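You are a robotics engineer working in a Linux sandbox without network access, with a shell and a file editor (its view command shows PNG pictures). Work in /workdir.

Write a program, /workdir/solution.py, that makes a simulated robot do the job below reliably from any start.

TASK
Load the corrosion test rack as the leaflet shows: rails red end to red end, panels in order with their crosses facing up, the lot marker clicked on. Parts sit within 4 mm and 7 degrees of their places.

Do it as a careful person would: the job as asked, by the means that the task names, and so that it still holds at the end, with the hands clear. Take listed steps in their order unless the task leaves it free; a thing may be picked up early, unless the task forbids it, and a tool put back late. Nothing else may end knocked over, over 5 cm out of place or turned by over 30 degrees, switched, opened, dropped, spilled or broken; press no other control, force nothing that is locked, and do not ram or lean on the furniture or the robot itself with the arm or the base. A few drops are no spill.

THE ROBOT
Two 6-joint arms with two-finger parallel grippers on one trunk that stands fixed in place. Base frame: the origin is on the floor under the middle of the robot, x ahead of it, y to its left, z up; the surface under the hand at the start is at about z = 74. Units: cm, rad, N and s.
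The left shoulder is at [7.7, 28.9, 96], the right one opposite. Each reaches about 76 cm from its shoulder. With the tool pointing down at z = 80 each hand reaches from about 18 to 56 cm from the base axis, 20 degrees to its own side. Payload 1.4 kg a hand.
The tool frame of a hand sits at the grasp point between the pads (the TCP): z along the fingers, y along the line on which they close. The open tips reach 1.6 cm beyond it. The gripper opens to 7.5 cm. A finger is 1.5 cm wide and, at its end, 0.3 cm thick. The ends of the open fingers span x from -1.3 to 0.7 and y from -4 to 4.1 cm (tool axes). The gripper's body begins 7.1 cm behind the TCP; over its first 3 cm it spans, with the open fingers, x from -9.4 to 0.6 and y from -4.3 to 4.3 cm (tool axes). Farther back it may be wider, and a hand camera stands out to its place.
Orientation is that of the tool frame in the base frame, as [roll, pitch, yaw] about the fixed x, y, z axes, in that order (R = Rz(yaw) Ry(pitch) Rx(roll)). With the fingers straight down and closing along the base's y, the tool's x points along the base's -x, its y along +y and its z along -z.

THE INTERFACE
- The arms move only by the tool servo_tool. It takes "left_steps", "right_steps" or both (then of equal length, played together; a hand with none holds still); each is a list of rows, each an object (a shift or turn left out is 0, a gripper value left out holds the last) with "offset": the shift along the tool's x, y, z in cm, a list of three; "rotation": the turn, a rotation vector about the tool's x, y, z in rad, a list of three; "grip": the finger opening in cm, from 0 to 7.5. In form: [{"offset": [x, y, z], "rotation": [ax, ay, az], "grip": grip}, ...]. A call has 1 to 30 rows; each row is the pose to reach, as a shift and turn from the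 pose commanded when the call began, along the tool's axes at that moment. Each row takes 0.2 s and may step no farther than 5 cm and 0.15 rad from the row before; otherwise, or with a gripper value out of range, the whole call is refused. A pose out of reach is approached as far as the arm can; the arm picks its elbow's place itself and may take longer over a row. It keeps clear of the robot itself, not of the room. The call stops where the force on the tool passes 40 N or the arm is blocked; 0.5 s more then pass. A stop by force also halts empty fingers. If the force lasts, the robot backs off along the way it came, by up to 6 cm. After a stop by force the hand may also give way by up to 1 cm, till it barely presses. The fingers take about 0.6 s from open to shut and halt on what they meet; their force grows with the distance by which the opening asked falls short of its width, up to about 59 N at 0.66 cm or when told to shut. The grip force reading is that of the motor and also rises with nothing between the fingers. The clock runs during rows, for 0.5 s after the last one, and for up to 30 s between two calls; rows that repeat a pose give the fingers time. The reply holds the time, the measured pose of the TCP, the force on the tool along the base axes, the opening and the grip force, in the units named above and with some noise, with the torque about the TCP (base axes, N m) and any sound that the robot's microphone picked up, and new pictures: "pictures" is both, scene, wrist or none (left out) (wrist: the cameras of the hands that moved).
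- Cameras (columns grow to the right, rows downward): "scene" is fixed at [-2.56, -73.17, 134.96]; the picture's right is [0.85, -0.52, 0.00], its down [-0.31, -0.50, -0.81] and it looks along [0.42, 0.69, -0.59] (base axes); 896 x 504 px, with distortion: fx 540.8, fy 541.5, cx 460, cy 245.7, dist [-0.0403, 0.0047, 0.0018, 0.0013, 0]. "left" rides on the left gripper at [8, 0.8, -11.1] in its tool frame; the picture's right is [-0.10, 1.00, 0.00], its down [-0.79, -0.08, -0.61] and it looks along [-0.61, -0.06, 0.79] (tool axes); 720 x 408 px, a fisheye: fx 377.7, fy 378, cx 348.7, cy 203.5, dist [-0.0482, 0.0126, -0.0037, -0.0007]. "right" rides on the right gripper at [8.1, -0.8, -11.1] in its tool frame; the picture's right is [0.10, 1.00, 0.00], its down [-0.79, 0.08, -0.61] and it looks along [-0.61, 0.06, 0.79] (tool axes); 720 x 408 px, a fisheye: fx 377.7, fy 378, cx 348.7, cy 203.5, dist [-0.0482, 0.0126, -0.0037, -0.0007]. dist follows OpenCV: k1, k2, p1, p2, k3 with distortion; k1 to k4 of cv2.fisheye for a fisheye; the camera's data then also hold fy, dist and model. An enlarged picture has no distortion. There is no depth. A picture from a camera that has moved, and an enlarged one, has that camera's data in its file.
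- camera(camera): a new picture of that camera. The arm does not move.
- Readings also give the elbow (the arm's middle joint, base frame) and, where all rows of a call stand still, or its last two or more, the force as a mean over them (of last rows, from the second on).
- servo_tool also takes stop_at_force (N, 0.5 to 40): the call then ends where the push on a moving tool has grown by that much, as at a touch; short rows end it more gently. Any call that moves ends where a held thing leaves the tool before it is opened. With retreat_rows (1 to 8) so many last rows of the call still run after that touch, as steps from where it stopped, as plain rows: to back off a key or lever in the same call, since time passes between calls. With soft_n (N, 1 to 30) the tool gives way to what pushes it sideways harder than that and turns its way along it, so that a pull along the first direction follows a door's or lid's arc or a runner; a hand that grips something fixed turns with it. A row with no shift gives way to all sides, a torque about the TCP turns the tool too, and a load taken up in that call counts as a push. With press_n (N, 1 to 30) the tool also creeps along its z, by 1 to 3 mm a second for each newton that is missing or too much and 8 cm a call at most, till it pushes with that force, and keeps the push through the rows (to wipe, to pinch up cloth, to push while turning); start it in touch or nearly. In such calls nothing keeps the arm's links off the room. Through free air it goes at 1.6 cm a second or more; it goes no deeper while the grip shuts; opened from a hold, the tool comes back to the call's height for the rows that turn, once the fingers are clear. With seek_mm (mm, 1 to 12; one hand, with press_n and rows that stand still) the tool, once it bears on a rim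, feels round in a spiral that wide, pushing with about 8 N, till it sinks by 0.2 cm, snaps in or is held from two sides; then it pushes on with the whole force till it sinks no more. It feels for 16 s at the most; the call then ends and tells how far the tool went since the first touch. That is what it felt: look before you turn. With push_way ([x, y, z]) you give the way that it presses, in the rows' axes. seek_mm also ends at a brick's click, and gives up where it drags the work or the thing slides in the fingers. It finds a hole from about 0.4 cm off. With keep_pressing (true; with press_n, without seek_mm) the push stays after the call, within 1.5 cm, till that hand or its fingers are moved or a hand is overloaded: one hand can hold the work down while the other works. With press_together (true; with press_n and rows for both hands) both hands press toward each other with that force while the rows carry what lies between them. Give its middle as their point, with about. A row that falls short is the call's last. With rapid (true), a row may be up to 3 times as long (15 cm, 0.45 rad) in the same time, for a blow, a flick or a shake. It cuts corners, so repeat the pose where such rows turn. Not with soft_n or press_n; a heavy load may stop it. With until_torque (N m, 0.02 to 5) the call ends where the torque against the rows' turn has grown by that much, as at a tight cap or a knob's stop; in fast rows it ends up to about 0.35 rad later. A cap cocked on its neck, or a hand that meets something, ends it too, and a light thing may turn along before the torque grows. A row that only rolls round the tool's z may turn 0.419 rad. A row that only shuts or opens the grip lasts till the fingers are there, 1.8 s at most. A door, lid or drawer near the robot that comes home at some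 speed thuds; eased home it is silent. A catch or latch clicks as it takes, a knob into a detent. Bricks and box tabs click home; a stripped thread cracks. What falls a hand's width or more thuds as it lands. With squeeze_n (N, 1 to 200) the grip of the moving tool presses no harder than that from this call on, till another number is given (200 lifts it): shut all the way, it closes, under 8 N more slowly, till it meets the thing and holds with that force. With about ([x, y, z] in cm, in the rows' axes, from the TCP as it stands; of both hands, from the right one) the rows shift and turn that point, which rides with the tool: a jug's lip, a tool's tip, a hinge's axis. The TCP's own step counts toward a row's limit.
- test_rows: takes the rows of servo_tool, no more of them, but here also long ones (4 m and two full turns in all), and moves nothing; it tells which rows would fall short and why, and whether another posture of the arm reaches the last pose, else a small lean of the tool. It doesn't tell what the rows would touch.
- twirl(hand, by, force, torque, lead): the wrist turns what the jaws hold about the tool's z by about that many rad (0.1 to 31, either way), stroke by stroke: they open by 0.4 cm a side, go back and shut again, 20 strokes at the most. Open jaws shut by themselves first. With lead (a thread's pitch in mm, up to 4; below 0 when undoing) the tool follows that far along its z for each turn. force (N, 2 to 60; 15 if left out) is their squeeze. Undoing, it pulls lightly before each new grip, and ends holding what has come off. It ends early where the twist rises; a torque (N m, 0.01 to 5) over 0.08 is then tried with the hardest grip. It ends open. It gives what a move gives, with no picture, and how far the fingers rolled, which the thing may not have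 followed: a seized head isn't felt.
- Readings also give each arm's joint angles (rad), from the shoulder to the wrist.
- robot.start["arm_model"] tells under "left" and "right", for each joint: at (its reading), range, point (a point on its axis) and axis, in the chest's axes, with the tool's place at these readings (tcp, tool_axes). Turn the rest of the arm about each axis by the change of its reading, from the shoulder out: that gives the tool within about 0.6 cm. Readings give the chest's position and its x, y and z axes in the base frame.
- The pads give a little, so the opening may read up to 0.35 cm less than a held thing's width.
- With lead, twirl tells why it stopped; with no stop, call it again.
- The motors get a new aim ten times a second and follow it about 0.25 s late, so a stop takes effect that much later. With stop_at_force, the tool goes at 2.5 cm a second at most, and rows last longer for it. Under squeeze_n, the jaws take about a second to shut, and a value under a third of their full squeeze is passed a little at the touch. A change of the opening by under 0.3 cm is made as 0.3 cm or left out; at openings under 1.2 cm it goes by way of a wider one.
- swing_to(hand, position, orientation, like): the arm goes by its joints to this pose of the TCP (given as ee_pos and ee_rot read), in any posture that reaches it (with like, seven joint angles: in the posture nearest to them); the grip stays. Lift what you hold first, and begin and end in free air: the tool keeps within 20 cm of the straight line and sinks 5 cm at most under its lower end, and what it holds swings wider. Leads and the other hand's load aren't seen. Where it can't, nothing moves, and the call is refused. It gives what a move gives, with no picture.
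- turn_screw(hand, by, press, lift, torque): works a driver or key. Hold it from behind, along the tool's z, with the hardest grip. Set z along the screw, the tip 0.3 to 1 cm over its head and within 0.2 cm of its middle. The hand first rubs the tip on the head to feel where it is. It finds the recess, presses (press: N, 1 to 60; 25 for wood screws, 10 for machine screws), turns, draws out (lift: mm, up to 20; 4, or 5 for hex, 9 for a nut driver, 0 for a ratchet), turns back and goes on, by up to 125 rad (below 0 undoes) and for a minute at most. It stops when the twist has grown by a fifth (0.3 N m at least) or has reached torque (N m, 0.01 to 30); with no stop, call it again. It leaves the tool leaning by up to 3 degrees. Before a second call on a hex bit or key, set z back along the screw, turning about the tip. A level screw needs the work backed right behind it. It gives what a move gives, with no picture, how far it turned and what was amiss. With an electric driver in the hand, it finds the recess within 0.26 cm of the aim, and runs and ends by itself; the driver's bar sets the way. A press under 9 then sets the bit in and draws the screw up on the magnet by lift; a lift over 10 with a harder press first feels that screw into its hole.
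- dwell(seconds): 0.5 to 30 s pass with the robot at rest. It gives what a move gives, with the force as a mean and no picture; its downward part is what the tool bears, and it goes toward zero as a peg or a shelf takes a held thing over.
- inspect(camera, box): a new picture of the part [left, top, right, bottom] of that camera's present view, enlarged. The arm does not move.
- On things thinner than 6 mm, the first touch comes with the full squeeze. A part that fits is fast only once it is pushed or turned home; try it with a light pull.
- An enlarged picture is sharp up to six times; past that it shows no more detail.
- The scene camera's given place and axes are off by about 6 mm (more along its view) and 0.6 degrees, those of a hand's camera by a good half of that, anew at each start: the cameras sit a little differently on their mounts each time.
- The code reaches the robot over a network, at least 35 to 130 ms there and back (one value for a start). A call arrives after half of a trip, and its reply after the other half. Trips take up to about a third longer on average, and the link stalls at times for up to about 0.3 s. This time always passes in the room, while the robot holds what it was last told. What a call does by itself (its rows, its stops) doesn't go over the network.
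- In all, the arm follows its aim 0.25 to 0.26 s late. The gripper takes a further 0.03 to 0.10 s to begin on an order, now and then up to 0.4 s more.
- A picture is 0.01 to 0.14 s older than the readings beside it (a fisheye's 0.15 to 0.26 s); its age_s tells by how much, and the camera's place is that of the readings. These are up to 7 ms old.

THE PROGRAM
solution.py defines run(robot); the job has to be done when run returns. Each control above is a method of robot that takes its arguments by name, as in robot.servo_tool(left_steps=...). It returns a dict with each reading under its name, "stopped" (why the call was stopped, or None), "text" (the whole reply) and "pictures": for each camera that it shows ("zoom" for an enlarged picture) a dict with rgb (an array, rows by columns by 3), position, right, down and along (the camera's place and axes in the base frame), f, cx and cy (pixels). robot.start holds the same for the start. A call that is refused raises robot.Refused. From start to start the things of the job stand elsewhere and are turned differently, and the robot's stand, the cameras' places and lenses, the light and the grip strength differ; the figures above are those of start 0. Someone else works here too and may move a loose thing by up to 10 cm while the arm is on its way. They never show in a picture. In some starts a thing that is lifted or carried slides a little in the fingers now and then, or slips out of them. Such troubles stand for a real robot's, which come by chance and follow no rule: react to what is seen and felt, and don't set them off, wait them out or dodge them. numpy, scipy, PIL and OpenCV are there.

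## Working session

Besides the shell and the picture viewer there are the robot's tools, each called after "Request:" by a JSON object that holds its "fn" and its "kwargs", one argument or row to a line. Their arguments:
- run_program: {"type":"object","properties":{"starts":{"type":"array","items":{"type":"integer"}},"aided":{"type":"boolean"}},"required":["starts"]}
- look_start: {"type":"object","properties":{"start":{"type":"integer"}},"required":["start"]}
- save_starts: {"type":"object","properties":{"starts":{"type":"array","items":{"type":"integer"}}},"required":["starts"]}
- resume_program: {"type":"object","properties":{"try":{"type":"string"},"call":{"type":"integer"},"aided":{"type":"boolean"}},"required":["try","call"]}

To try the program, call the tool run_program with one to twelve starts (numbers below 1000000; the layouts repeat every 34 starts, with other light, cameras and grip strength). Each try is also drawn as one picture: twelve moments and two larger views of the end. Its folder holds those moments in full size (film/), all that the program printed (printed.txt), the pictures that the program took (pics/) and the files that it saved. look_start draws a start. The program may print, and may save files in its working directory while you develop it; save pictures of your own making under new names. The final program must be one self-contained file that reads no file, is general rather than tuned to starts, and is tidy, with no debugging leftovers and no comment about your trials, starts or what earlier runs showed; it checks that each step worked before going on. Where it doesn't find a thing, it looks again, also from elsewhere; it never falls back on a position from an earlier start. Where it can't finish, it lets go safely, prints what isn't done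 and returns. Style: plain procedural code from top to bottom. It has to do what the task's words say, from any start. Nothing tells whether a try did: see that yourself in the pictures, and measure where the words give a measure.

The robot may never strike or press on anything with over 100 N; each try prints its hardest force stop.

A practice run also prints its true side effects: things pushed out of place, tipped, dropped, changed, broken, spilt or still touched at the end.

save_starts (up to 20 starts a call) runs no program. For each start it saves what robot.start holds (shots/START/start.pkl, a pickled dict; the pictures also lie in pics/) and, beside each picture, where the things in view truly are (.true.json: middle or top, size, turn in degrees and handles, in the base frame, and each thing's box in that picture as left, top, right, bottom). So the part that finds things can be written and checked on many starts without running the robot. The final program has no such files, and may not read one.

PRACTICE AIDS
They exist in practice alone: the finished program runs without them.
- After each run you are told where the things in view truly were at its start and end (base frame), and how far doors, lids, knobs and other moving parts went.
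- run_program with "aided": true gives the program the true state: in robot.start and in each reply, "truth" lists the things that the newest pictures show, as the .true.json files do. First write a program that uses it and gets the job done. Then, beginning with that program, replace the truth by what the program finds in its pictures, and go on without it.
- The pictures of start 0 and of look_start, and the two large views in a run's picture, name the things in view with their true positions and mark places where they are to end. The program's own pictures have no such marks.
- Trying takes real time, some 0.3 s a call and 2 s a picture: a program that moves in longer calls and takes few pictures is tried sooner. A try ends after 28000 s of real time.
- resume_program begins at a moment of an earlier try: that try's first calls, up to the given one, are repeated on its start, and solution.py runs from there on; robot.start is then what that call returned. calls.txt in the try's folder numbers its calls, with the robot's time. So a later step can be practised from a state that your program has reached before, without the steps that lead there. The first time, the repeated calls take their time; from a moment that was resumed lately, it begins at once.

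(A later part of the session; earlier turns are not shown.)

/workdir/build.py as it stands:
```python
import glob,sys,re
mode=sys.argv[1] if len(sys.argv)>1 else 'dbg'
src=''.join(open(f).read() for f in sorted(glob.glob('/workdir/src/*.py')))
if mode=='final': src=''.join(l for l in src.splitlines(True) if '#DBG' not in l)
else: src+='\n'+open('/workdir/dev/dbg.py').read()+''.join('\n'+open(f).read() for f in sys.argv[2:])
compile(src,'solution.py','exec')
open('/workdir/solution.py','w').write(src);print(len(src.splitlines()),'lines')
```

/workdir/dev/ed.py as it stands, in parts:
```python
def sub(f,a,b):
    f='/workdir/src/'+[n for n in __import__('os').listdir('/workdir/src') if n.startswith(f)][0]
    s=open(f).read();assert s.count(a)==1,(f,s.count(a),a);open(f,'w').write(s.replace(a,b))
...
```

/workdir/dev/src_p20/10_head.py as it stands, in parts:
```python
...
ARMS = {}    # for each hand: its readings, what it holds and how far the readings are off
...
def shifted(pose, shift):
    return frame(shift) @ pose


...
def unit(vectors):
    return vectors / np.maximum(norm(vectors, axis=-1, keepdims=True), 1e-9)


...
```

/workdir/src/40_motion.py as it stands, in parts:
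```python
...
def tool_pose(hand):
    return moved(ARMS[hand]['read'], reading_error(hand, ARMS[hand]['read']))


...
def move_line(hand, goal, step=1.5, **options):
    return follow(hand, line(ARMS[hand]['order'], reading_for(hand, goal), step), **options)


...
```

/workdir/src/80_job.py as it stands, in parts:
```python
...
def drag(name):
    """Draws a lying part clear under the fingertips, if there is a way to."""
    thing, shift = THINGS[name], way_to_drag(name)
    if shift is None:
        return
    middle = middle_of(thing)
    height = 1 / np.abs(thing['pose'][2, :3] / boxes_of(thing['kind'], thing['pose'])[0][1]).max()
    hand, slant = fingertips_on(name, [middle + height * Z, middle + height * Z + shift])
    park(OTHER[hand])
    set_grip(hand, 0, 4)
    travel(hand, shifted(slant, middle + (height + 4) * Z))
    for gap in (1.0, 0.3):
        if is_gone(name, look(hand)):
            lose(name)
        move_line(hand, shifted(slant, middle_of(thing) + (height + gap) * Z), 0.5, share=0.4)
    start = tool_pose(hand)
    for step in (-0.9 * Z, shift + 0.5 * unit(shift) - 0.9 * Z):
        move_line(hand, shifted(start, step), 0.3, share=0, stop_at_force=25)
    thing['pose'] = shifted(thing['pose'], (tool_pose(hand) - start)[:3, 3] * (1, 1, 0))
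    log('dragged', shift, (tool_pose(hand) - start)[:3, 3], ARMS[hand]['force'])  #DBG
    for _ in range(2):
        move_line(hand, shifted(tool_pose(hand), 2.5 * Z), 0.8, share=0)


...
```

```bash
cd /workdir && cat src/70_plan.py
```

```text
# ---------------------------------------------------------------- choosing grasps

HOVER = 5.5  # how far from a grasp or a seat the straight approach begins
TIP = FINGER[0][0]
HANDOVER_COST, REGRASP_COST = 4.0, 3.0


def grasp_rows(kind):
    """Grasps as: the point gripped, the closing line, the approach, how far the tips pass the point, width and cost."""
    def fan(point, closing, first, second, tilts, depth, width, cost):
        return [(point, sign * closing, np.cos(t) * first + np.sin(t) * second, depth, width, cost + 0.6 * t * t * (kind != 'marker'))
                for t in np.radians(tilts) for sign in (1, -1)]

    rows = []
    if kind == 'base':
        for x in (-4, 0, 4):
            rows += fan((x, 0, 2.5), Y, -Z, X, (-30, -15, 0, 15, 30), 0.75, 6.55, 0.1 * abs(x))
    if kind == 'rail':
        for x in -8.47 + 2.897 * np.arange(7):
            rows += fan((x, 0, 1.95), Y, -Z, X, range(-45, 46, 15), 0.75, 0.8, 0.008 * x * x)
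            for side in (1, -1):
                for tilt in range(-40, 41, 20):
                    rows += fan((x - 0.3, 0, 1.5), Z, side * Y, X, [tilt], 0.1 - 0.45 * np.tan(np.radians(abs(tilt))), 3.0, 0.5 + 0.015 * x * x)
    if kind == 'panel':
        for y in (-1.3, 0, 1.3):
            rows += fan((0, y, 6.4), X, -Z, Y, range(-60, 61, 15), 0.75, 0.3, 0.15 * abs(y))
            rows += fan((0, y, 1.1), X, Z, Y, (-45, 0, 45), 0.75, 0.3, 0.3)
        rows += fan((0, 0, 6.4), Y, -Z, X, range(-60, 61, 15), 0.75, 5.0, 0.7)
        rows += fan((0, 0, 1.1), Y, Z, X, (-30, -15, 0, 15, 30), 0.75, 5.0, 0.9)
        for side in (1, -1):
            for z in (2, 5.5):
                rows += fan((0, -1.4 * side, z), X, side * Y, Z, (-30, 0, 30), 0.75, 0.3, 0.3)
            rows += fan((0, 0, 3.75), Y, side * X, Z, (0,), 0.05, 5.0, 1.2)
            for z, way in ((6.4, -Z), (1.1, Z)):
                for tilt in (0, 20, 28, 35, 42, 50):
                    rows += fan((0, 0, z), Y, side * X, way, [tilt], 0.05 - 0.6 * np.tan(np.radians(tilt)), 5.0, 1.2)
            rows += fan((0, 0, 6.8), Y, side * X, -Z, (21, 24), 0.3, 5.0, 1.5)
    if kind == 'marker':
        for depth in (0.35, 0.65):
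            rows += fan((0, 0, 0.15), Y, -Z, X, [0, 15, 30, 38, 46, 54, 62, 75, 90, 105, 120, 130, 140, 150], depth, 1.8, 0.65 - depth)
        rows += fan((0, 0, 0), Z, X, Y, (-48, -40, -30, -15, 0, 15, 30, 40, 48), 0.3, 2.6, 0.5)
    return rows


def grasps_of(kind):
    def make():
        rows = grasp_rows(kind)
        poses = [from_axes(closing, way, point + (depth - TIP) * way) for point, closing, way, depth, _, _ in rows]
        return np.array(poses), np.array([row[4] for row in rows]), np.array([row[5] for row in rows])
    return cached(('grasps', kind), make)


def wide_opening(width):
    return min(7.5, width + 1.8)


def release_opening(width):
    return min(7.5, max(width + 0.65, 1.2))


def way_out(pose):
    """The direction in which a thing leaves its place: along its slot, or straight up."""
    return np.where(np.abs(pose[..., 2:3, 2]) > 0.7, pose[..., :3, 2] * np.sign(pose[..., 2:3, 2]), Z)


def way_off(pose, tool):
    """The direction in which open fingers come off a thing: its way out, as far as that runs between them."""
    across = (way_out(pose) * tool[..., :3, 1]).sum(-1, keepdims=True)
    return unit(way_out(pose) - across * tool[..., :3, 1] - np.abs(across) * tool[..., :3, 2])


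def reach_costs(hand, name, poses, grasps, widths, opening):
    """For each pose of a thing and each grasp, the cost of the straight approach; infinite where it is not possible."""
    tools = poses[:, None] @ grasps
    path = shifted(tools[:, :, None], way_off(poses[:, None], tools)[:, :, None] * np.array([[0], [2.5], [HOVER]]))
    joints, room = solve(hand, path)
    room, gaps, boxes = room.min(-1), np.full(room.shape[:2], -1.0), obstacles([name])
    near = (room > -0.06) & (path[:, :, 0, 2, 2] < 0)
    room[~near] = -1
    if near.any():
        room[near] = solve(hand, reading_for(hand, path[near]))[1].min(-1)
    for width in set(widths):
        some = (room > 0.035) & (widths == width)
        if some.any():
            gaps[some] = in_parts(lambda part: arm_gaps(hand, part, hand_balls(opening(width)), boxes).min(-1), joints[some])
    return np.where(gaps > 0.02, 0.07 / np.maximum(room, 0.01) + 0.05 / (np.maximum(gaps, 0) + 0.08), np.inf)


def in_hand_view(points):
    """Whether points, given in the tool frame, show in the hand's camera beside the shut fingers."""
    angle = np.arctan2(8 - points[..., 0], points[..., 2] + 11.1)
    return (angle > 0.17) & ((angle < 0.5) | (np.abs(points[..., 1]) > 2))


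def blind_costs(kind, grasps):
    """What it costs that a grasp hides from the camera the corners that go in first, and what lies below them."""
    corners = {'rail': [(-10, 0, 0), (10, 0, 0)], 'panel': [(0, -2.5, 0), (0, 2.5, 0), (0, 0, 0)]}.get(kind)
    return sum(0.75 * ~in_hand_view(apply(inv(grasps), corners - below * Z)).any(1) for below in (0, 3)) if corners else 0


def pick_leans(thing):
    """Ways in which a resting thing may give as the fingers shut on it, each with its cost."""
    upright, leans = abs(thing['pose'][2, 2]) > 0.7, np.array([[0], [-0.1], [0.1], [-0.2], [0.2]])
    if thing['kind'] == 'rail':
        return frame(turn=leans * X) if upright else frame(1.5 * Z, leans / 2 * X) @ frame(-1.5 * Z), 7 * np.abs(leans[:, 0])
    if thing['kind'] == 'marker' and upright:
        return frame(turn=np.arange(8)[:, None] * np.pi / 4 * Z), np.zeros(8)
    if thing['kind'] == 'marker':
        leans = np.array([[0], [-0.2], [0.2], [-0.4], [0.4], [-0.65], [0.65]])
        return frame(turn=leans * X), 25 * leans[:, 0] ** 2
    return np.eye(4)[None], np.zeros(1)


def standing_boxes(name, height):
    """The obstacles to a thing that rise above a height."""
    return [(pose, half) for pose, half in obstacles([name]) if pose[2, 3] + half[2] > height]


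def clear_on_board(name, poses, gap):
    """Which poses of a thing lie well on the board and clear of all that stands on it."""
    kind = kind_of(name)
    balls = part_balls(kind, np.eye(4))
    feet = [(x, y, 0) for x in (-11.43, 11.43) for y in (-2.42, 2.42)] if kind == 'base' else balls[:, :3]
    standing = standing_boxes(name, BOARD_Z + 0.3)
    return (inset(apply(poses, feet)) > gap).all(1) & (box_gaps(apply(poses, balls[:, :3]), balls[:, 3], standing) > gap)


def free_rests(name, count):
    """Poses in which a part can be put down for a new grip: a panel in an empty slot, other parts on the board."""
    if name in PANELS:
        slots = [THINGS['base']['pose'] @ seat_pose(other) for other in PANELS[PANELS.index(name):]]
        others = [THINGS[other]['pose'] for other in PANELS if other != name and other in THINGS]
        return np.array([slot @ frame(turn=turn * Z) for slot in slots for turn in (0, np.pi)
                         if all(apart(slot, other)[0] > 1.5 for other in others)])
    turn, height = RESTS[kind_of(name)][0]
    tries = RANDOM.uniform((-15, -33, -np.pi), (12, 33, np.pi), (3000, 3))
    poses = THINGS['board']['pose'] @ frame(tries * (1, 1, 0), tries * Z) @ frame(height * Z, turn)
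    near = np.minimum(*(norm(poses[:, :2, 3] - arm_axis(hand)[:2], axis=1) for hand in HANDS)) < 50
    return poses[near & clear_on_board(name, poses, 1.2 if name in RAILS else 2.5)][:count]


def seats_of(name):
    """The poses, in the frame of the base, in which a part is rightly placed."""
    if name in RAILS:
        taken = [(inv(THINGS['base']['pose']) @ THINGS[other]['pose'])[1, 3]
                 for other in RAILS if other != name and is_seated(other)]
        return np.array([seat_pose(name, side) for side in (1, -1) if not any(y * side > 0 for y in taken)])
    return seat_pose(name) @ frame(turn=np.arange(24 if name == 'marker' else 1)[:, None] * np.pi / 12 * Z)


def meeting_poses(kind):
    """Poses in which a part might be handed over."""
    def make():
        places = RANDOM.uniform((26, -14, 90), (46, 14, 104), (2500, 3))
        turns = Rotation.from_quat(RANDOM.normal(size=(2500, 4))).as_rotvec()
        return frame(places, turns) @ frame(-shape(kind)['points'].mean(0))
    return cached(('meetings', kind), make)


def meeting_room(hand, kind, grasps):
    """For each grasp, the meeting poses that a hand reaches with room to spare."""
    tools = grasps @ frame([[[0, 0, 0]], [-HOVER * Z]])
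    return in_parts(lambda poses: solve(hand, poses[:, None, None] @ tools)[1].min(1) > 0.15, meeting_poses(kind), 50).T.astype(np.float32)


def hand_gaps(grasps, widths, holder, holder_width):
    """The gap between the holding hand and another that comes in with each of the grasps."""
    held = hand_balls(release_opening(holder_width))
    gaps = np.zeros(len(grasps))
    for width in set(widths):
        balls = hand_balls(wide_opening(width))
        centres = apply(inv(holder) @ grasps[widths == width], balls[:, :3]).astype(np.float32)
        gaps[widths == width] = ball_gaps((centres, balls[:, 3]), (held[:, :3].astype(np.float32), held[:, 3]))
    return gaps


def handover_costs(giver, kind, holds, hold_widths):
    """For each hold of the giver and each grasp of the other hand, the cost of a handover."""
    grasps, widths, _ = grasps_of(kind)
    taker = cached(('room', kind, OTHER[giver]), lambda: meeting_room(OTHER[giver], kind, grasps))
    chances = meeting_room(giver, kind, holds) @ taker.T
    gaps = np.array([hand_gaps(grasps, widths, hold, width) for hold, width in zip(holds, hold_widths)])
    return np.where((chances > 0) & (gaps > 0.6), HANDOVER_COST + 6 / (chances + 1) + 1 / np.maximum(gaps, 0.6), np.inf)


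def meeting_for(giver, name, grasp, width):
    """The best pose of a held part for handing it to the other hand, or None."""
    thing, taker = THINGS[name], OTHER[giver]
    hold, poses = inv(thing['hold']), meeting_poses(thing['kind'])
    for noise in (0.15, 0.08):
        room = np.minimum.reduce([solve(hand, poses @ tool @ frame(-back * Z))[1]
                                  for hand, tool in ((giver, hold), (taker, grasp)) for back in (0, HOVER)])
        best = poses[np.argsort(-room)[:20]]
        poses = moved(np.repeat(best, 15, 0), RANDOM.normal(size=(300, 6)) * noise * [15, 15, 15, 1, 1, 1])
    worth = []
    for pose in best:
        (own_joints, own_room), (joints, room) = solve(giver, pose @ hold), solve(taker, pose @ grasp @ frame([[0, 0, 0], -HOVER * Z]))
        own, other = arm_balls(giver, own_joints, carried_balls(giver)), arm_balls(taker, joints, hand_balls(wide_opening(width)))
        gap = min(arm_gaps(giver, own_joints, carried_balls(giver), obstacles()),
                  arm_gaps(taker, joints, hand_balls(wide_opening(width)), obstacles()).min(),
                  ball_gaps(other, (own[0][-9:], own[1][-9:])).min(),
                  min(ball_gaps(own, (centres[-9:], other[1][-9:])) for centres in other[0]))
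        worth.append(min(own_room, room.min(), 0.1 * (gap - 1.5)))
    return best[np.argmax(worth)] if max(worth) > 0.07 else None


def plan(name, goals, thorough=False):
    """The next step that brings a thing nearer to one of the goal poses, or None.

    Works back from the goal: what each grasp of each hand still costs, with up to three changes of grip."""
    thing = THINGS[name]
    kind, holder = thing['kind'], thing['hand']
    grasps, widths, costs = grasps_of(kind)
    count = len(grasps)
    if not len(goals):
        return None
    if holder:
        grasps, widths, costs = np.concatenate([grasps, [inv(thing['hold'])]]), np.append(widths, thing['width']), np.append(costs, 0)
    placing = {hand: reach_costs(hand, name, goals, grasps, widths, release_opening) + blind_costs(kind, grasps) for hand in HANDS}
    left = {hand: placing[hand].min(0) for hand in HANDS}
    if holder:
        first = {hand: np.where((np.arange(count + 1) == count) & (hand == holder), 0, np.inf)[None] for hand in HANDS}
        options = [(left[holder][-1], 'place', goals[placing[holder][:, -1].argmin()], None)]
    else:
        leans, lean_costs = pick_leans(thing)
        first = {hand: reach_costs(hand, name, thing['pose'] @ leans, grasps, widths, wide_opening) + lean_costs[:, None] + costs
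                 for hand in HANDS}

    def cheapest():
        return np.inf if thorough else min((first[hand] + left[hand]).min() for hand in HANDS)

    rests, handing = None, None
    for changes in (1, 2, 3):
        if cheapest() < 2 + changes * REGRASP_COST or kind == 'base':
            break
        after = dict(left)
        if rests is None:
            rests = free_rests(name, 60)
            resting = {hand: reach_costs(hand, name, rests, grasps, widths, wide_opening) for hand in HANDS} if len(rests) else {}
        for hand in resting:
            onward = np.minimum(*((resting[next_hand] + costs + after[next_hand])[:, :count].min(1) for next_hand in HANDS))
            total = resting[hand] + onward[:, None] + REGRASP_COST + (kind == 'panel') * blind_costs(kind, grasps)
            left[hand] = np.minimum(left[hand], total.min(0))
            if hand == holder:
                options.append((total[:, -1].min(), 'rest', rests[total[:, -1].argmin()], None))
        if kind != 'marker' and cheapest() > 2 + changes * HANDOVER_COST:
            if handing is None:
                handing = {hand: cached(('handing', kind, hand), lambda: handover_costs(hand, kind, grasps[:count], widths[:count]))
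                           for hand in HANDS}
                if holder:
                    handing = {hand: np.vstack([handing[hand], handover_costs(hand, kind, grasps[-1:], widths[-1:])]) for hand in HANDS}
            for hand in HANDS:
                total = handing[hand] + (costs + after[OTHER[hand]])[:count]
                left[hand] = np.minimum(left[hand], total.min(1))
                if hand == holder:
                    options += [(total[-1, k], 'hand over', grasps[k], widths[k]) for k in np.argsort(total[-1])[:12 if thorough else 4]]
    if not holder:
        hand = min(HANDS, key=lambda hand: (first[hand] + left[hand]).min())
        total = first[hand] + left[hand] + RANDOM.uniform(0, 0.05 + 0.4 * STATE['setbacks'], first[hand].shape)
        lean, k = np.unravel_index(total.argmin(), total.shape)
        if np.isfinite(total[lean, k]):
            return dict(do='pick', hand=hand, grasp=grasps[k], lean=leans[lean], width=widths[k], cost=total[lean, k])
    for cost, action, pose, width in sorted(options, key=lambda option: option[0]) if holder else []:
        if np.isfinite(cost) and action != 'hand over':
            return dict(do=action, hand=holder, goal=pose, cost=cost)
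        meeting = meeting_for(holder, name, pose, width) if np.isfinite(cost) else None
        if meeting is not None:
            return dict(do=action, hand=holder, goal=meeting, grasp=pose, width=width, cost=cost)
    return plan(name, goals, True) if holder and not thorough else None


def in_the_way(name, goals):
    """The loose part that keeps the hands from another, or None. No part is put aside twice."""
    loose = [other for other in ORDER if other != name and not is_seated(other) and other not in STATE['put aside']]
    for other in sorted(loose, key=lambda other: apart(THINGS[other]['pose'], THINGS[name]['pose'])[0])[:2]:
        thing = THINGS.pop(other)
        step = plan(name, goals)
        THINGS[other] = thing
        if step:
            STATE['put aside'].append(other)
            return other
    return None


def places_aside(name):
    """Poses in which a part can wait for its turn; for a panel, those farthest along the rack."""
    return free_rests(name, 60)[-2 if name in PANELS else 0:]


def laid_flat(thing, shifts):
    """The poses in which a part would lie on its broad side after each of the shifts."""
    middle, thin = middle_of(thing), {'panel': 0, 'rail': 1, 'marker': 0}[thing['kind']]
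    up = thing['pose'][:3, thin] * np.sign(thing['pose'][2, thin] + 1e-9)
    flat = about(middle, np.append(-middle * Z, unit(np.cross(up, Z)) * np.arccos(min(up[2], 1)))) @ thing['pose']
    return shifted(flat, shifts + (ground(middle + shifts) + boxes_of(thing['kind'], flat)[0][1][thin])[:, None] * Z)


def way_to_drag(name):
    """A short, clear shift that takes a lying part to where the fingers can get at it, else one towards the arms, or None."""
    thing = THINGS[name]
    grasps, widths, _ = grasps_of(thing['kind'])
    balls, middle = part_balls(thing['kind'], thing['pose']), middle_of(thing)
    shifts = unit(RANDOM.normal(size=(400, 3)) * (1, 1, 0)) * RANDOM.uniform(1.5, 9, (400, 1))
    sweep = balls[:, :3] + shifts[:, None, None] * np.linspace(0, 1, 16)[:, None, None]
    gaps = box_gaps(sweep, balls[:, 3], standing_boxes(name, balls[:, 2].min()))
    level_ground = (np.abs(inset(middle + shifts)) > 1.5) & (ground(middle + shifts) <= ground(middle))
    shifts = shifts[(gaps > min(gaps[0, 0] - 0.15, 0.2)).all(1) & level_ground][:80]
    if not len(shifts):
        return None
    poses = laid_flat(thing, shifts)
    costs = np.min([reach_costs(hand, name, poses, grasps, widths, wide_opening) for hand in HANDS], (0, 2))
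    costs[box_gaps(apply(poses @ inv(thing['pose']), balls[:, :3]), balls[:, 3], standing_boxes(name, BOARD_Z + 0.3)) < 0.8] = np.inf
    costs = np.minimum(costs + 0.2 * norm(shifts, axis=1), np.min([norm(middle + shifts - arm_axis(hand), axis=1) for hand in HANDS], 0))
    return shifts[(costs + 2 * (ground(middle + shifts) < ground(middle)) + RANDOM.uniform(0, 1, len(shifts))).argmin()]


def fingertips_on(name, points):
    """A hand, and its pose about a point, with which the shut fingertips can bear down on each of the points."""
    turns = frame(turn=np.arange(24)[:, None] * np.pi / 12 * Z)
    slants = np.array([from_axes(Y, np.sin(t) * X - np.cos(t) * Z, 0.3 * np.abs(np.sin(t)) * Z) @ frame(-TIP * Z)
                       for t in np.radians(np.arange(-45, 46, 15))])
    costs = np.array([sum(reach_costs(hand, name, shifted(turns, point), slants, np.zeros(len(slants)), float) for point in points)
                      for hand in HANDS])
    costs += 4 * slants[:, 0, 2] ** 2 + RANDOM.uniform(0, 0.02 + 0.2 * STATE['setbacks'], costs.shape)
    if not np.isfinite(costs.min()):
        raise Stuck('no hand can press on the ' + name)
    side, turn, slant = np.unravel_index(costs.argmin(), costs.shape)
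    log('STEP press', name, HANDS[side], slant, costs.min())  #DBG
    return HANDS[side], turns[turn] @ slants[slant]


def level(pose):
    return frame((*pose[:2, 3], BOARD_Z), np.arctan2(pose[1, 0], pose[0, 0]) * Z)


def steady_poses():
    """The nearest poses in which the base stands with all its feet on the board."""
    changes = RANDOM.uniform(-1, 1, (4000, 6)) * RANDOM.uniform(0, 1, (4000, 1)) * (10, 10, 0, 0, 0, 0.4)
    changes = changes[np.argsort(norm(changes * (1, 1, 1, 1, 1, 8), axis=1))]
    poses = moved(np.tile(level(THINGS['base']['pose']), (4000, 1, 1)), changes)
    return poses[clear_on_board('base', poses, 0.5)][:5]


def base_is_steady():
    feet = apply(THINGS['base']['pose'], [(x, y, 0) for x in (-11.5, 11.5) for y in (-2.5, 2.5)])
    return (np.abs(feet[:, 2] - ground(feet)) < 0.3).all() and THINGS['base']['pose'][2, 2] > 0.999


def vantages(hand, target, facing):
    """Tool poses from which the hand's camera has a clear view of a point, best along a given normal."""
    ways = unit(RANDOM.normal(size=(3000, 3)) * (1, 1, 0.4) + 1.2 * Z)
    distances = RANDOM.uniform(20, 45, 3000)
    sideways = unit(np.cross(ways, RANDOM.normal(size=(3000, 3))))
    cameras = frame(target + ways * distances[:, None])
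    cameras[:, :3, :3] = np.stack([sideways, np.cross(sideways, ways), -ways], -1)
    tools = cameras @ frame(turn=-0.25 * X) @ inv(ARMS[hand]['mount'])
    joints, room = solve(hand, tools)
    costs = distances / 15 + 1.5 * (1 - np.abs(ways @ facing)) + 0.2 * np.abs(joints[:, 5]) + RANDOM.uniform(0, 0.3, 3000)
    fair = np.nonzero((room > 0.12) & (tools[:, 2, 3] > 88))[0]
    fair = fair[np.argsort(costs[fair])[:150]]
    if len(fair):
        bodies = list(THINGS.values()) + [body for body in robot_bodies() if body['camera'] != hand]
        fair = fair[(free_space(hand, joints[fair]) > 2.5) & (cast(target, ways[fair], bodies)[0] > distances[fair])]
    return tools[fair]
```

```bash
cd /workdir && for r in runs/031_* runs/032_*; do grep -B3 -h 'dragged' $r/log.txt | cut -c1-170; done | head -60; cat dev/ed.py; cat lg
```

```text
 126.1   servo right 2 F [-2.6 -0.7  0.6] op 0.0 lag [ 0.03 -0.04  0.1   0.16 -0.26 -0.1 ]
 127.4   servo right 3 F [-4.3 -1.2  4.6] op 0.0 lag [ 0.3   0.    0.35  0.19 -0.54 -0.08]
 133.8   servo right 28 F [-1.   0.7  1.1] op 0.0 lag [ 0.61  0.46  0.33  1.24 -1.74  0.21]
 133.8 dragged [-1.39 -7.4  -0.  ] [-0.88 -7.45 -0.56] [-1.   0.7  1.1]
--
 979.3   servo right 2 F [ 6.9 -0.2 -0.2] op 0.0 lag [ 0.18  0.04  0.13 -0.34 -0.37  0.17]
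 980.6   servo right 3 F [-2.7  0.1  3.1] op 0.0 lag [ 0.66 -0.01  0.54 -0.02 -1.61  0.03]
 983.4   servo right 10 F [-2.3  0.   2. ] op 0.0 lag [ 0.31  0.11  0.32  0.16 -0.89  0.28]
 983.4 dragged [0.86 2.21 0.  ] [ 1.35  2.78 -0.59] [-2.3  0.   2. ]
--
1036.1   servo right 2 F [2.7 0.4 1.1] op 0.0 lag [ 0.09 -0.05  0.12  0.03 -0.43  0.13]
1037.5   servo right 3 F [-3.6  0.2  3.4] op 0.0 lag [ 0.72  0.    0.49  0.17 -1.63 -0.  ]
1043.0   servo right 24 F [-4.3 -0.9  1.3] op 0.0 lag [ 0.05  0.01 -0.04  0.16 -0.01  0.25]
1043.0 dragged [0.9  6.47 0.  ] [ 1.02  6.97 -0.94] [-4.3 -0.9  1.3]
--
1102.7   servo right 2 F [-4.2  0.6  2.3] op 0.0 lag [ 0.09  0.08  0.09 -0.    0.04 -0.06]
1104.1   servo right 3 F [-0.3  0.5  3.8] op 0.0 lag [ 0.85  0.04  0.48  0.1  -1.69 -0.03]
1109.5   servo right 23 F [-5.8 -1.8  0.5] op 0.0 lag [ 0.05 -0.08 -0.04 -0.03  0.06  0.29]
1109.5 dragged [0.99 6.12 0.  ] [ 1.12  6.54 -0.94] [-5.8 -1.8  0.5]
--
1167.6   servo right 2 F [-0.1  0.2  2. ] op 0.0 lag [ 0.09 -0.03  0.12  0.12 -0.   -0.16]
1169.0   servo right 3 F [0.7 0.6 4.1] op 0.0 lag [ 0.9  -0.06  0.46  0.03 -1.91  0.09]
1174.0   servo right 21 F [-6.1 -0.7  0.4] op 0.0 lag [-0.06  0.   -0.05 -0.12 -0.04  0.49]
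1174.0 dragged [0.79 5.5  0.  ] [ 0.81  6.   -0.94] [-6.1 -0.7  0.4]
--
1233.1   servo right 2 F [ 1.5 -0.5  1.9] op 0.0 lag [ 0.12  0.02  0.08 -0.12 -0.33 -0.01]
1234.5   servo right 3 F [-0.2  0.9  2.7] op 0.0 lag [ 0.72 -0.1   0.5   0.27 -1.71 -0.03]
1237.5   servo right 11 F [-4.6 -1.6  1.9] op 0.0 lag [ 0.41 -0.01  0.31  0.19 -1.13  0.29]
1237.5 dragged [0.85 2.47 0.  ] [ 1.42  2.93 -0.6 ] [-4.6 -1.6  1.9]
 103.5   servo right 2 F [-2.  -0.7  0.5] op 0.0 lag [ 0.08 -0.06  0.04 -0.2  -0.03  0.26]
 104.9   servo right 3 F [0.9 0.5 9.8] op 0.0 lag [-0.01  0.01  0.54  0.   -0.   -0.  ]
 109.1   servo right 17 F [ 2.2  4.8 10.4] op 0.0 lag [-0.42  0.73  0.54  1.73  0.55 -0.71]
 109.1 dragged [-0.01 -4.29  0.  ] [-0.43 -4.06 -0.36] [ 2.2  4.8 10.4]
1158.2   servo left 2 F [ 0.8 -1.5  1.7] op 0.0 lag [ 0.14  0.09  0.09  0.06 -0.03  0.23]
1159.6   servo left 3 F [-2.2  1.1  5.8] op 0.0 lag [ 0.62 -0.31  0.71 -1.09 -1.6   0.04]
1164.2   servo left 19 F [ 3.4 -2.2  1. ] op 0.0 lag [ 0.71 -0.33  0.47 -0.98 -1.66  0.23]
1164.2 dragged [-0.03  4.97  0.  ] [ 0.66  5.14 -0.43] [ 3.4 -2.2  1. ]
--
1215.5   servo left 2 F [0.1 0.8 1.1] op 0.0 lag [-0.   -0.06  0.01 -0.07  0.13  0.04]
1217.0   servo left 3 F [-2.7  3.1  3.7] op 0.0 lag [ 0.58 -0.39  0.71 -1.05 -1.69  0.  ]
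1223.2   servo left 27 F [ 1.3 -0.8  0.3] op 0.0 lag [ 0.69 -0.32  0.46 -0.47 -1.69  0.46]
1223.2 dragged [-0.34  7.6   0.  ] [ 0.32  7.78 -0.43] [ 1.3 -0.8  0.3]
--
1279.2   servo left 2 F [-1.2  0.4  1.4] op 0.0 lag [-0.02  0.02  0.06 -0.    0.13  0.23]
1280.6   servo left 3 F [-0.6  0.2  4.4] op 0.0 lag [ 0.6  -0.39  0.72 -1.08 -1.49 -0.27]
1285.6   servo left 21 F [ 3.6 -1.7  1.1] op 0.0 lag [ 0.64 -0.44  0.48 -0.99 -1.58 -0.49]
1285.6 dragged [-0.32  5.83  0.  ] [ 0.28  5.88 -0.41] [ 3.6 -1.7  1.1]
--
1347.4   servo left 2 F [-10.    5.8   3.3] op 0.0 lag [-0.    0.02 -0.07  0.05  0.05 -0.15]
1349.1   servo left 4 F [0.2 1.  4.8] op 0.0 lag [ 0.58 -0.4   0.76 -1.13 -1.78  0.11]
1354.3   servo left 22 F [ 2.8 -3.7  1.1] op 0.0 lag [ 0.63 -0.4   0.49 -0.78 -1.73  0.14]
1354.3 dragged [-0.39  5.99  0.  ] [ 0.2  6.1 -0.4] [ 2.8 -3.7  1.1]
--
1417.3   servo left 2 F [ 3.2 -2.8  0.6] op 0.0 lag [ 0.05 -0.09  0.1   0.09  0.12 -0.03]
1418.8   servo left 3 F [-4.3  2.5  4.3] op 0.0 lag [ 0.6  -0.4   0.63 -0.97 -1.54  0.06]
1424.8   servo left 26 F [ 3.6 -2.2  0.9] op 0.0 lag [ 0.54 -0.28  0.39 -0.59 -1.47  0.42]
1424.8 dragged [-0.54  7.24  0.  ] [-0.05  7.46 -0.5 ] [ 3.6 -2.2  0.9]
--
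1804.7   servo right 3 F [-3.3  2.   2.1] op 0.0 lag [0.03 0.02 0.09 0.08 0.14 0.  ]
1811.2   servo right 28 F [ 2.8  0.  -1.7] op 0.0 lag [ 0.05  0.13  0.01  0.42  0.04 -0.35]
def sub(f,a,b):
    f='/workdir/src/'+[n for n in __import__('os').listdir('/workdir/src') if n.startswith(f)][0]
    s=open(f).read();assert s.count(a)==1,(f,s.count(a),a);open(f,'w').write(s.replace(a,b))
def func(f,name,new):
    import re
    f='/workdir/src/'+[n for n in __import__('os').listdir('/workdir/src') if n.startswith(f)][0]
    s=open(f).read();m=re.search(r'^def %s\(.*?(?=^\S|\Z)'%name,s[:0]+s,re.S|re.M)
    a=m.start();m2=re.search(r'^\S',s[a+4:][s[a+4:].index('\n'):],re.M)
    b=a+4+s[a+4:].index('\n')+m2.start() if m2 else len(s)
    open(f,'w').write(s[:a]+(new.strip('\n')+('\n\n\n' if m2 else '\n') if new else '')+s[b:])
#!/bin/bash
# lg run pattern
grep -h "${2:-STEP\|SET\|inserted\|seat check\|TEXT\|closing}" /workdir/runs/$1*/log.txt | cut -c1-${3:-150}
```

```bash
cd /workdir && python3 - <<'E'
exec(open('dev/ed.py').read())
sub('80',"""    start = tool_pose(hand)
    for step in (-0.9 * Z, shift + 0.5 * unit(shift) - 0.9 * Z):
        move_line(hand, shifted(start, step), 0.3, share=0, stop_at_force=25)
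""","""    start, resting = tool_pose(hand), ARMS[hand]['force'][2]
    for depth in (0.9, 1.4, 1.9, 2.4):
        move_line(hand, shifted(start, -depth * Z), 0.3, share=0, stop_at_force=25)
        if ARMS[hand]['force'][2] - resting > 6:
            break
    move_line(hand, shifted(start, shift + 0.5 * unit(shift) - depth * Z), 0.3, share=0, stop_at_force=25)
""")
E
python3 build.py dbg; python3 -c "
used={34,36,37,39,40,42,43,44,46,47,*range(50,60),*range(61,69),71,74,79,81,85,86,88,89,92,102,119,123,126}
from collections import Counter
c=Counter(u%34 for u in used)
print([(l,c[l]) for l in range(34)])"
```

```text
2323 lines
[(0, 3), (1, 0), (2, 1), (3, 2), (4, 0), (5, 1), (6, 2), (7, 0), (8, 1), (9, 1), (10, 1), (11, 1), (12, 1), (13, 2), (14, 0), (15, 0), (16, 1), (17, 3), (18, 2), (19, 1), (20, 2), (21, 3), (22, 1), (23, 1), (24, 3), (25, 1), (26, 0), (27, 1), (28, 1), (29, 1), (30, 1), (31, 1), (32, 1), (33, 1)]
```

Request:
{"fn": "run_program", "kwargs": {
  "starts": [35,38,41,48,49,60,108,120]
}}

```text
start 35: the program ran to its end; ended at 781 s after 483 calls; force stops 0; side effects: none; picture: runs/033_start35/film.png
truly, at the start (base frame, cm): panel rack base middle [47.4, -9.0, 77.4], turned -91.0 degrees; slotted rail middle [37.9, -8.9, 76.7], turned -91.0 degrees; slotted rail middle [56.9, -9.1, 76.7], turned 89.0 degrees; zinc plated test panel middle [48.1, -36.0, 78.9], turned 179.0 degrees; copper plated test panel middle [55.6, 9.9, 78.9], turned -1.0 degrees; black oxide test panel middle [55.2, -28.1, 78.9], turned 179.0 degrees; blue painted test panel middle [48.7, 18.0, 78.9], turned 179.0 degrees; yellow painted test panel middle [41.2, -27.9, 78.9], turned -1.0 degrees; green painted test panel middle [41.6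, 10.1, 78.9], turned 179.0 degrees; lot marker middle [43.9, -34.7, 76.1], turned 103.0 degrees; red banana plug middle [55.2, 29.5, 74.6], turned -90.0 degrees; red banana plug middle [55.2, 33.5, 74.6], turned -90.0 degrees; yellow banana plug middle [55.2, 38.0, 74.6], turned -90.0 degrees; yellow banana plug middle [55.2, 42.0, 74.6], turned -90.0 degrees; corrosion test kit board middle [45.4, -9.0, 75.3], turned -91.0 degrees; black banana plug middle [55.2, -47.5, 74.6], turned -90.0 degrees
truly, at the end (base frame, cm): panel rack base middle [47.5, -9.7, 77.4], turned -91.0 degrees; slotted rail middle [49.1, -9.8, 78.2], turned -91.0 degrees; slotted rail middle [46.0, -9.8, 78.2], turned -91.0 degrees; zinc plated test panel middle [47.6, -1.5, 81.5], turned -91.0 degrees; copper plated test panel middle [47.6, -4.4, 81.5], turned -91.0 degrees; black oxide test panel middle [47.6, -7.3, 81.5], turned -91.0 degrees; blue painted test panel middle [47.6, -10.2, 81.5], turned -91.0 degrees; yellow painted test panel middle [47.6, -13.1, 81.5], turned -91.0 degrees; green painted test panel middle [47.5, -16.0, 81.5], turned -91.0 degrees; lot marker middle [47.4, -21.1, 79.9], turned -102.0 degrees
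setback copper the copper did not go in

start 38: the program ran to its end; ended at 757 s after 483 calls; force stops 0; side effects: none; picture: runs/033_start38/film.png
truly, at the start (base frame, cm): panel rack base middle [36.7, -19.0, 77.4], turned -90.0 degrees; slotted rail middle [27.2, -19.0, 76.7], turned -90.0 degrees; slotted rail middle [46.2, -19.0, 76.7], turned 90.0 degrees; zinc plated test panel middle [37.8, -46.0, 78.9], turned -180.0 degrees; copper plated test panel middle [44.6, 0.0, 78.9], turned 0.0 degrees; black oxide test panel middle [44.8, -38.0, 78.9], turned -180.0 degrees; blue painted test panel middle [37.6, 8.0, 78.9], turned -180.0 degrees; yellow painted test panel middle [30.8, -38.0, 78.9], turned 0.0 degrees; green painted test panel middle [30.6, 0.0, 78.9], turned -180.0 degrees; lot marker middle [25.0, -45.2, 76.1], turned 155.0 degrees; corrosion test kit board middle [34.7, -19.0, 75.3], turned -90.0 degrees; red banana plug middle [45.2, 19.5, 74.6], turned -90.0 degrees; leaflet middle [65.3, -17.3, 87.3], turned -82.0 degrees; red banana plug middle [45.2, 23.5, 74.6], turned -90.0 degrees; yellow banana plug middle [45.2, 28.0, 74.6], turned -90.0 degrees; yellow banana plug middle [45.2, 32.0, 74.6], turned -90.0 degrees
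truly, at the end (base frame, cm): panel rack base middle [36.6, -19.0, 77.4], turned -90.0 degrees; slotted rail middle [35.1, -19.0, 78.2], turned -90.0 degrees; slotted rail middle [38.2, -19.0, 78.2], turned -90.0 degrees; zinc plated test panel middle [36.6, -10.8, 81.5], turned -90.0 degrees; copper plated test panel middle [36.7, -13.7, 81.5], turned -90.0 degrees; black oxide test panel middle [36.7, -16.6, 81.5], turned -90.0 degrees; blue painted test panel middle [36.7, -19.5, 81.5], turned -90.0 degrees; yellow painted test panel middle [36.7, -22.4, 81.5], turned -90.0 degrees; green painted test panel middle [36.8, -25.3, 81.5], turned -90.0 degrees; lot marker middle [36.7, -30.4, 79.9], turned -93.0 degrees; yellow banana plug middle [45.2, 32.0, 74.6], turned -90.0 degrees; yellow banana plug middle [45.2, 28.0, 74.6], turned -90.0 degrees
setback second rail the second rail or the base has shifted

start 41: the program ran to its end; ended at 722 s after 465 calls; force stops 0; side effects: none; picture: runs/033_start41/film.png
truly, at the start (base frame, cm): panel rack base middle [39.8, -24.0, 77.4], turned -92.0 degrees; slotted rail middle [27.9, -18.7, 76.7], turned -91.0 degrees; slotted rail middle [49.8, -18.9, 76.7], turned 91.0 degrees; zinc plated test panel middle [37.9, -45.9, 78.9], turned 179.0 degrees; copper plated test panel middle [45.8, -0.1, 78.9], turned -1.0 degrees; black oxide test panel middle [45.1, -38.1, 78.9], turned 179.0 degrees; blue painted test panel middle [39.0, 8.1, 78.9], turned 179.0 degrees; yellow painted test panel middle [31.1, -37.8, 78.9], turned -1.0 degrees; green painted test panel middle [31.8, 0.2, 78.9], turned 179.0 degrees; lot marker middle [24.4, -45.7, 76.1], turned -124.0 degrees;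 corrosion test kit board middle [35.4, -18.9, 75.3], turned -91.0 degrees; red banana plug middle [45.2, 19.5, 74.6], turned -90.0 degrees; red banana plug middle [45.2, 23.5, 74.6], turned -90.0 degrees; yellow banana plug middle [45.2, 28.0, 74.6], turned -90.0 degrees; leaflet middle [65.4, -9.8, 87.3], turned -94.0 degrees; yellow banana plug middle [45.2, 32.0, 74.6], turned -90.0 degrees
truly, at the end (base frame, cm): panel rack base middle [39.8, -24.0, 77.4], turned -91.0 degrees; slotted rail middle [41.3, -24.1, 78.2], turned -91.0 degrees; slotted rail middle [38.2, -24.1, 78.2], turned -91.0 degrees; zinc plated test panel middle [39.9, -15.9, 81.5], turned -91.0 degrees; copper plated test panel middle [40.0, -18.8, 81.5], turned -91.0 degrees; black oxide test panel middle [39.9, -21.7, 81.5], turned -91.0 degrees; blue painted test panel middle [39.8, -24.6, 81.5], turned -91.0 degrees; yellow painted test panel middle [39.7, -27.5, 81.5], turned -91.0 degrees; green painted test panel middle [39.6, -30.4, 81.5], turned -91.0 degrees; lot marker middle [39.5, -35.4, 79.9], turned -117.0 degrees; yellow banana plug middle [45.2, 32.0, 74.6], turned -90.0 degrees; yellow banana plug middle [45.2, 28.0, 74.6], turned -90.0 degrees

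start 48: the program ran to its end; ended at 794 s after 502 calls; force stops 0; side effects: none; picture: runs/033_start48/film.png
truly, at the start (base frame, cm): panel rack base middle [46.5, -14.0, 77.4], turned -90.0 degrees; slotted rail middle [37.0, -14.0, 76.7], turned -90.0 degrees; slotted rail middle [56.0, -14.0, 76.7], turned 90.0 degrees; zinc plated test panel middle [47.5, -41.0, 78.9], turned 180.0 degrees; copper plated test panel middle [54.5, 5.0, 78.9], turned 0.0 degrees; black oxide test panel middle [54.5, -33.0, 78.9], turned 180.0 degrees; blue painted test panel middle [47.5, 13.0, 78.9], turned 180.0 degrees; yellow painted test panel middle [40.5, -33.0, 78.9], turned 0.0 degrees; green painted test panel middle [40.5, 5.0, 78.9], turned 180.0 degrees; lot marker middle [37.8, -44.7, 76.1], turned -10.0 degrees; corrosion test kit board middle [44.5, -14.0, 75.3], turned -90.0 degrees; red banana plug middle [55.2, 24.5, 74.6], turned -90.0 degrees; red banana plug middle [55.2, 28.5, 74.6], turned -90.0 degrees; leaflet middle [74.5, -16.9, 87.3], turned -97.0 degrees
truly, at the end (base frame, cm): panel rack base middle [46.6, -13.9, 77.4], turned -90.0 degrees; slotted rail middle [48.2, -13.9, 78.2], turned -90.0 degrees; slotted rail middle [45.1, -13.9, 78.2], turned -90.0 degrees; zinc plated test panel middle [46.6, -5.7, 81.5], turned -90.0 degrees; copper plated test panel middle [46.7, -8.6, 81.5], turned -90.0 degrees; black oxide test panel middle [46.6, -11.5, 81.5], turned -90.0 degrees; blue painted test panel middle [46.8, -14.4, 81.5], turned -90.0 degrees; yellow painted test panel middle [46.7, -17.3, 81.5], turned -90.0 degrees; green painted test panel middle [46.8, -20.2, 81.5], turned -90.0 degrees;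 lot marker middle [46.7, -25.3, 79.9], turned -108.0 degrees; black banana plug middle [55.2, -52.5, 74.6], turned -90.0 degrees; black banana plug middle [55.2, -56.5, 74.6], turned -90.0 degrees; green banana plug middle [55.2, -61.0, 74.6], turned -90.0 degrees; green banana plug middle [55.2, -65.0, 74.6], turned -90.0 degrees

start 49: the program ran to its end; ended at 561 s after 329 calls; force stops 0; side effects: none; picture: runs/033_start49/film.png
truly, at the start (base frame, cm): panel rack base middle [47.1, -22.8, 77.4], turned -90.0 degrees; slotted rail middle [35.0, -19.8, 76.7], turned 96.0 degrees; slotted rail middle [61.0, -23.2, 76.7], turned 87.0 degrees; zinc plated test panel middle [48.0, -49.8, 78.9], turned 180.0 degrees; copper plated test panel middle [55.1, -3.8, 78.9], turned 0.0 degrees; black oxide test panel middle [55.0, -41.8, 78.9], turned 180.0 degrees; blue painted test panel middle [48.2, 4.2, 78.9], turned 180.0 degrees; yellow painted test panel middle [41.0, -41.8, 78.9], turned 0.0 degrees; green painted test panel middle [41.1, -3.8, 78.9], turned 180.0 degrees; lot marker middle [39.0, -55.0, 76.1], turned 59.0 degrees; corrosion test kit board middle [45.1, -22.8, 75.3], turned -90.0 degrees; yellow banana plug middle [55.2, 27.0, 74.6], turned -90.0 degrees; yellow banana plug middle [55.2, 23.0, 74.6], turned -90.0 degrees; red banana plug middle [55.2, 18.5, 74.6], turned -90.0 degrees; red banana plug middle [55.2, 14.5, 74.6], turned -90.0 degrees
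truly, at the end (base frame, cm): panel rack base middle [47.2, -22.9, 77.4], turned -90.0 degrees; slotted rail middle [45.7, -22.9, 78.2], turned -90.0 degrees; slotted rail middle [48.6, -22.9, 78.2], turned -90.0 degrees; zinc plated test panel middle [48.0, -49.8, 78.9], turned 180.0 degrees; copper plated test panel middle [55.1, -3.8, 78.9], turned 0.0 degrees; black oxide test panel middle [55.0, -41.8, 78.9], turned 180.0 degrees; blue painted test panel middle [48.2, 4.2, 78.9], turned 180.0 degrees; yellow painted test panel middle [41.0, -41.8, 78.9], turned 0.0 degrees; green painted test panel middle [41.1, -3.8, 78.9], turned 180.0 degrees; lot marker middle [39.1, -54.9, 76.1], turned 16.0 degrees
setback first rail cannot find: second rail
setback first rail the first rail or the base has shifted
setback zinc no hand can press on the zinc
setback zinc no hand can press on the zinc
setback zinc no hand can press on the zinc
setback zinc no hand can press on the zinc
setback zinc no hand can press on the zinc
setback zinc no hand can press on the zinc
setback zinc no hand can press on the zinc
setback zinc no hand can press on the zinc
Stopped: no hand can press on the zinc. Not done: zinc, copper, black, blue, yellow, green, marker.

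start 60: the program ran to its end; ended at 758 s after 486 calls; force stops 0; side effects: none; picture: runs/033_start60/film.png
truly, at the start (base frame, cm): panel rack base middle [36.5, -9.0, 77.4], turned -90.0 degrees; slotted rail middle [27.0, -9.0, 76.7], turned -90.0 degrees; slotted rail middle [46.0, -9.0, 76.7], turned 90.0 degrees; zinc plated test panel middle [37.5, -36.0, 78.9], turned 180.0 degrees; copper plated test panel middle [44.5, 10.0, 78.9], turned 0.0 degrees; black oxide test panel middle [44.5, -28.0, 78.9], turned 180.0 degrees; blue painted test panel middle [37.5, 18.0, 78.9], turned 180.0 degrees; yellow painted test panel middle [30.5, -28.0, 78.9], turned 0.0 degrees; green painted test panel middle [30.5, 10.0, 78.9], turned 180.0 degrees; lot marker middle [20.4, -10.7, 76.1], turned 76.0 degrees; corrosion test kit board middle [34.5, -9.0, 75.3], turned -90.0 degrees; red banana plug middle [45.2, 29.5, 74.6], turned -90.0 degrees; red banana plug middle [45.2, 33.5, 74.6], turned -90.0 degrees; leaflet middle [65.4, -15.8, 87.3], turned -80.0 degrees; yellow banana plug middle [45.2, 38.0, 74.6], turned -90.0 degrees; yellow banana plug middle [45.2, 42.0, 74.6], turned -90.0 degrees
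truly, at the end (base frame, cm): panel rack base middle [36.6, -9.1, 77.4], turned -90.0 degrees; slotted rail middle [38.1, -9.1, 78.2], turned -90.0 degrees; slotted rail middle [35.1, -9.1, 78.2], turned -90.0 degrees; zinc plated test panel middle [36.4, -0.8, 81.5], turned -90.0 degrees; copper plated test panel middle [36.7, -3.7, 81.5], turned -90.0 degrees; black oxide test panel middle [36.5, -6.6, 81.5], turned -90.0 degrees; blue painted test panel middle [36.7, -9.5, 81.5], turned -90.0 degrees; yellow painted test panel middle [36.6, -12.4, 81.5], turned -90.0 degrees; green painted test panel middle [36.5, -15.3, 81.5], turned -90.0 degrees; lot marker middle [36.6, -20.5, 79.9], turned -102.0 degrees; yellow banana plug middle [45.2, 42.0, 74.6], turned -90.0 degrees; yellow banana plug middle [45.2, 38.0, 74.6], turned -90.0 degrees; red banana plug middle [45.2, 33.5, 74.6], turned -90.0 degrees; red banana plug middle [45.2, 29.5, 74.6], turned -90.0 degrees

start 108: the program ran to its end; ended at 772 s after 491 calls; force stops 0; side effects: none; picture: runs/033_start108/film.png
truly, at the start (base frame, cm): panel rack base middle [46.6, -13.3, 77.4], turned -91.0 degrees; slotted rail middle [37.1, -13.2, 76.7], turned -91.0 degrees; slotted rail middle [56.1, -13.4, 76.7], turned 89.0 degrees; zinc plated test panel middle [47.3, -40.3, 78.9], turned 179.0 degrees; copper plated test panel middle [54.9, 5.6, 78.9], turned -1.0 degrees; black oxide test panel middle [54.4, -32.4, 78.9], turned 179.0 degrees; blue painted test panel middle [48.0, 13.7, 78.9], turned 179.0 degrees; yellow painted test panel middle [40.4, -32.2, 78.9], turned -1.0 degrees; green painted test panel middle [40.9, 5.8, 78.9], turned 179.0 degrees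; lot marker middle [26.0, -22.9, 74.9], turned -149.0 degrees; corrosion test kit board middle [44.6, -13.2, 75.3], turned -91.0 degrees; yellow banana plug middle [55.2, 37.0, 74.6], turned -90.0 degrees; yellow banana plug middle [55.2, 33.0, 74.6], turned -90.0 degrees; red banana plug middle [55.2, 28.5, 74.6], turned -90.0 degrees; red banana plug middle [55.2, 24.5, 74.6], turned -90.0 degrees
truly, at the end (base frame, cm): panel rack base middle [46.6, -13.4, 77.4], turned -91.0 degrees; slotted rail middle [48.1, -13.4, 78.2], turned -91.0 degrees; slotted rail middle [45.1, -13.4, 78.2], turned -91.0 degrees; zinc plated test panel middle [46.9, -5.2, 81.5], turned -91.0 degrees; copper plated test panel middle [46.9, -8.1, 81.5], turned -91.0 degrees; black oxide test panel middle [46.7, -11.0, 81.5], turned -91.0 degrees; blue painted test panel middle [46.8, -13.9, 81.5], turned -91.0 degrees; yellow painted test panel middle [46.7, -16.8, 81.5], turned -91.0 degrees; green painted test panel middle [46.6, -19.7, 81.5], turned -91.0 degrees; lot marker middle [46.4, -24.8, 79.9], turned -4.0 degrees

start 120: the program ran to its end; ended at 1089 s after 711 calls; force stops 0; side effects: none; picture: runs/033_start120/film.png
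truly, at the start (base frame, cm): panel rack base middle [43.0, 5.9, 77.4], turned 141.0 degrees; slotted rail middle [40.4, 28.3, 76.7], turned -50.0 degrees; slotted rail middle [48.3, 37.0, 76.7], turned 135.0 degrees; zinc plated test panel middle [61.6, 12.0, 78.9], turned -135.0 degrees; copper plated test panel middle [33.7, 49.2, 78.9], turned 45.0 degrees; black oxide test panel middle [60.8, 22.6, 78.9], turned -135.0 degrees; blue painted test panel middle [23.1, 49.8, 78.9], turned -135.0 degrees; yellow painted test panel middle [51.0, 12.6, 78.9], turned 45.0 degrees; green painted test panel middle [23.9, 39.2, 78.9], turned -135.0 degrees; lot marker middle [54.6, 12.9, 76.1], turned 149.0 degrees; corrosion test kit board middle [40.2, 28.8, 75.3], turned -45.0 degrees; red banana plug middle [21.7, 63.4, 74.6], turned -45.0 degrees; red banana plug middle [18.9, 66.3, 74.6], turned -45.0 degrees; leaflet middle [59.9, 56.0, 87.3], turned -34.0 degrees; yellow banana plug middle [15.7, 69.4, 74.6], turned -45.0 degrees
truly, at the end (base frame, cm): panel rack base middle [43.5, 7.7, 77.4], turned 138.0 degrees; slotted rail middle [44.5, 8.8, 78.2], turned 138.0 degrees; slotted rail middle [42.5, 6.6, 78.2], turned 138.0 degrees; zinc plated test panel middle [49.6, 2.1, 81.5], turned 138.0 degrees; copper plated test panel middle [47.5, 4.2, 81.5], turned 138.0 degrees; black oxide test panel middle [45.3, 6.0, 81.5], turned 138.0 degrees; blue painted test panel middle [43.2, 8.1, 81.5], turned 138.0 degrees; yellow painted test panel middle [41.0, 9.9, 81.5], turned 138.0 degrees; green painted test panel middle [38.9, 11.9, 81.5], turned 138.0 degrees; lot marker middle [35.1, 15.4, 79.9], turned 59.0 degrees; red banana plug middle [21.7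, 63.4, 74.6], turned -45.0 degrees; red banana plug middle [18.9, 66.3, 74.6], turned -45.0 degrees; yellow banana plug middle [15.7, 69.4, 74.6], turned -45.0 degrees; yellow banana plug middle [12.9, 72.3, 74.6], turned -45.0 degrees; red test lead middle [31.2, 75.7, 74.3]; yellow test lead middle [25.2, 81.7, 74.3]
```

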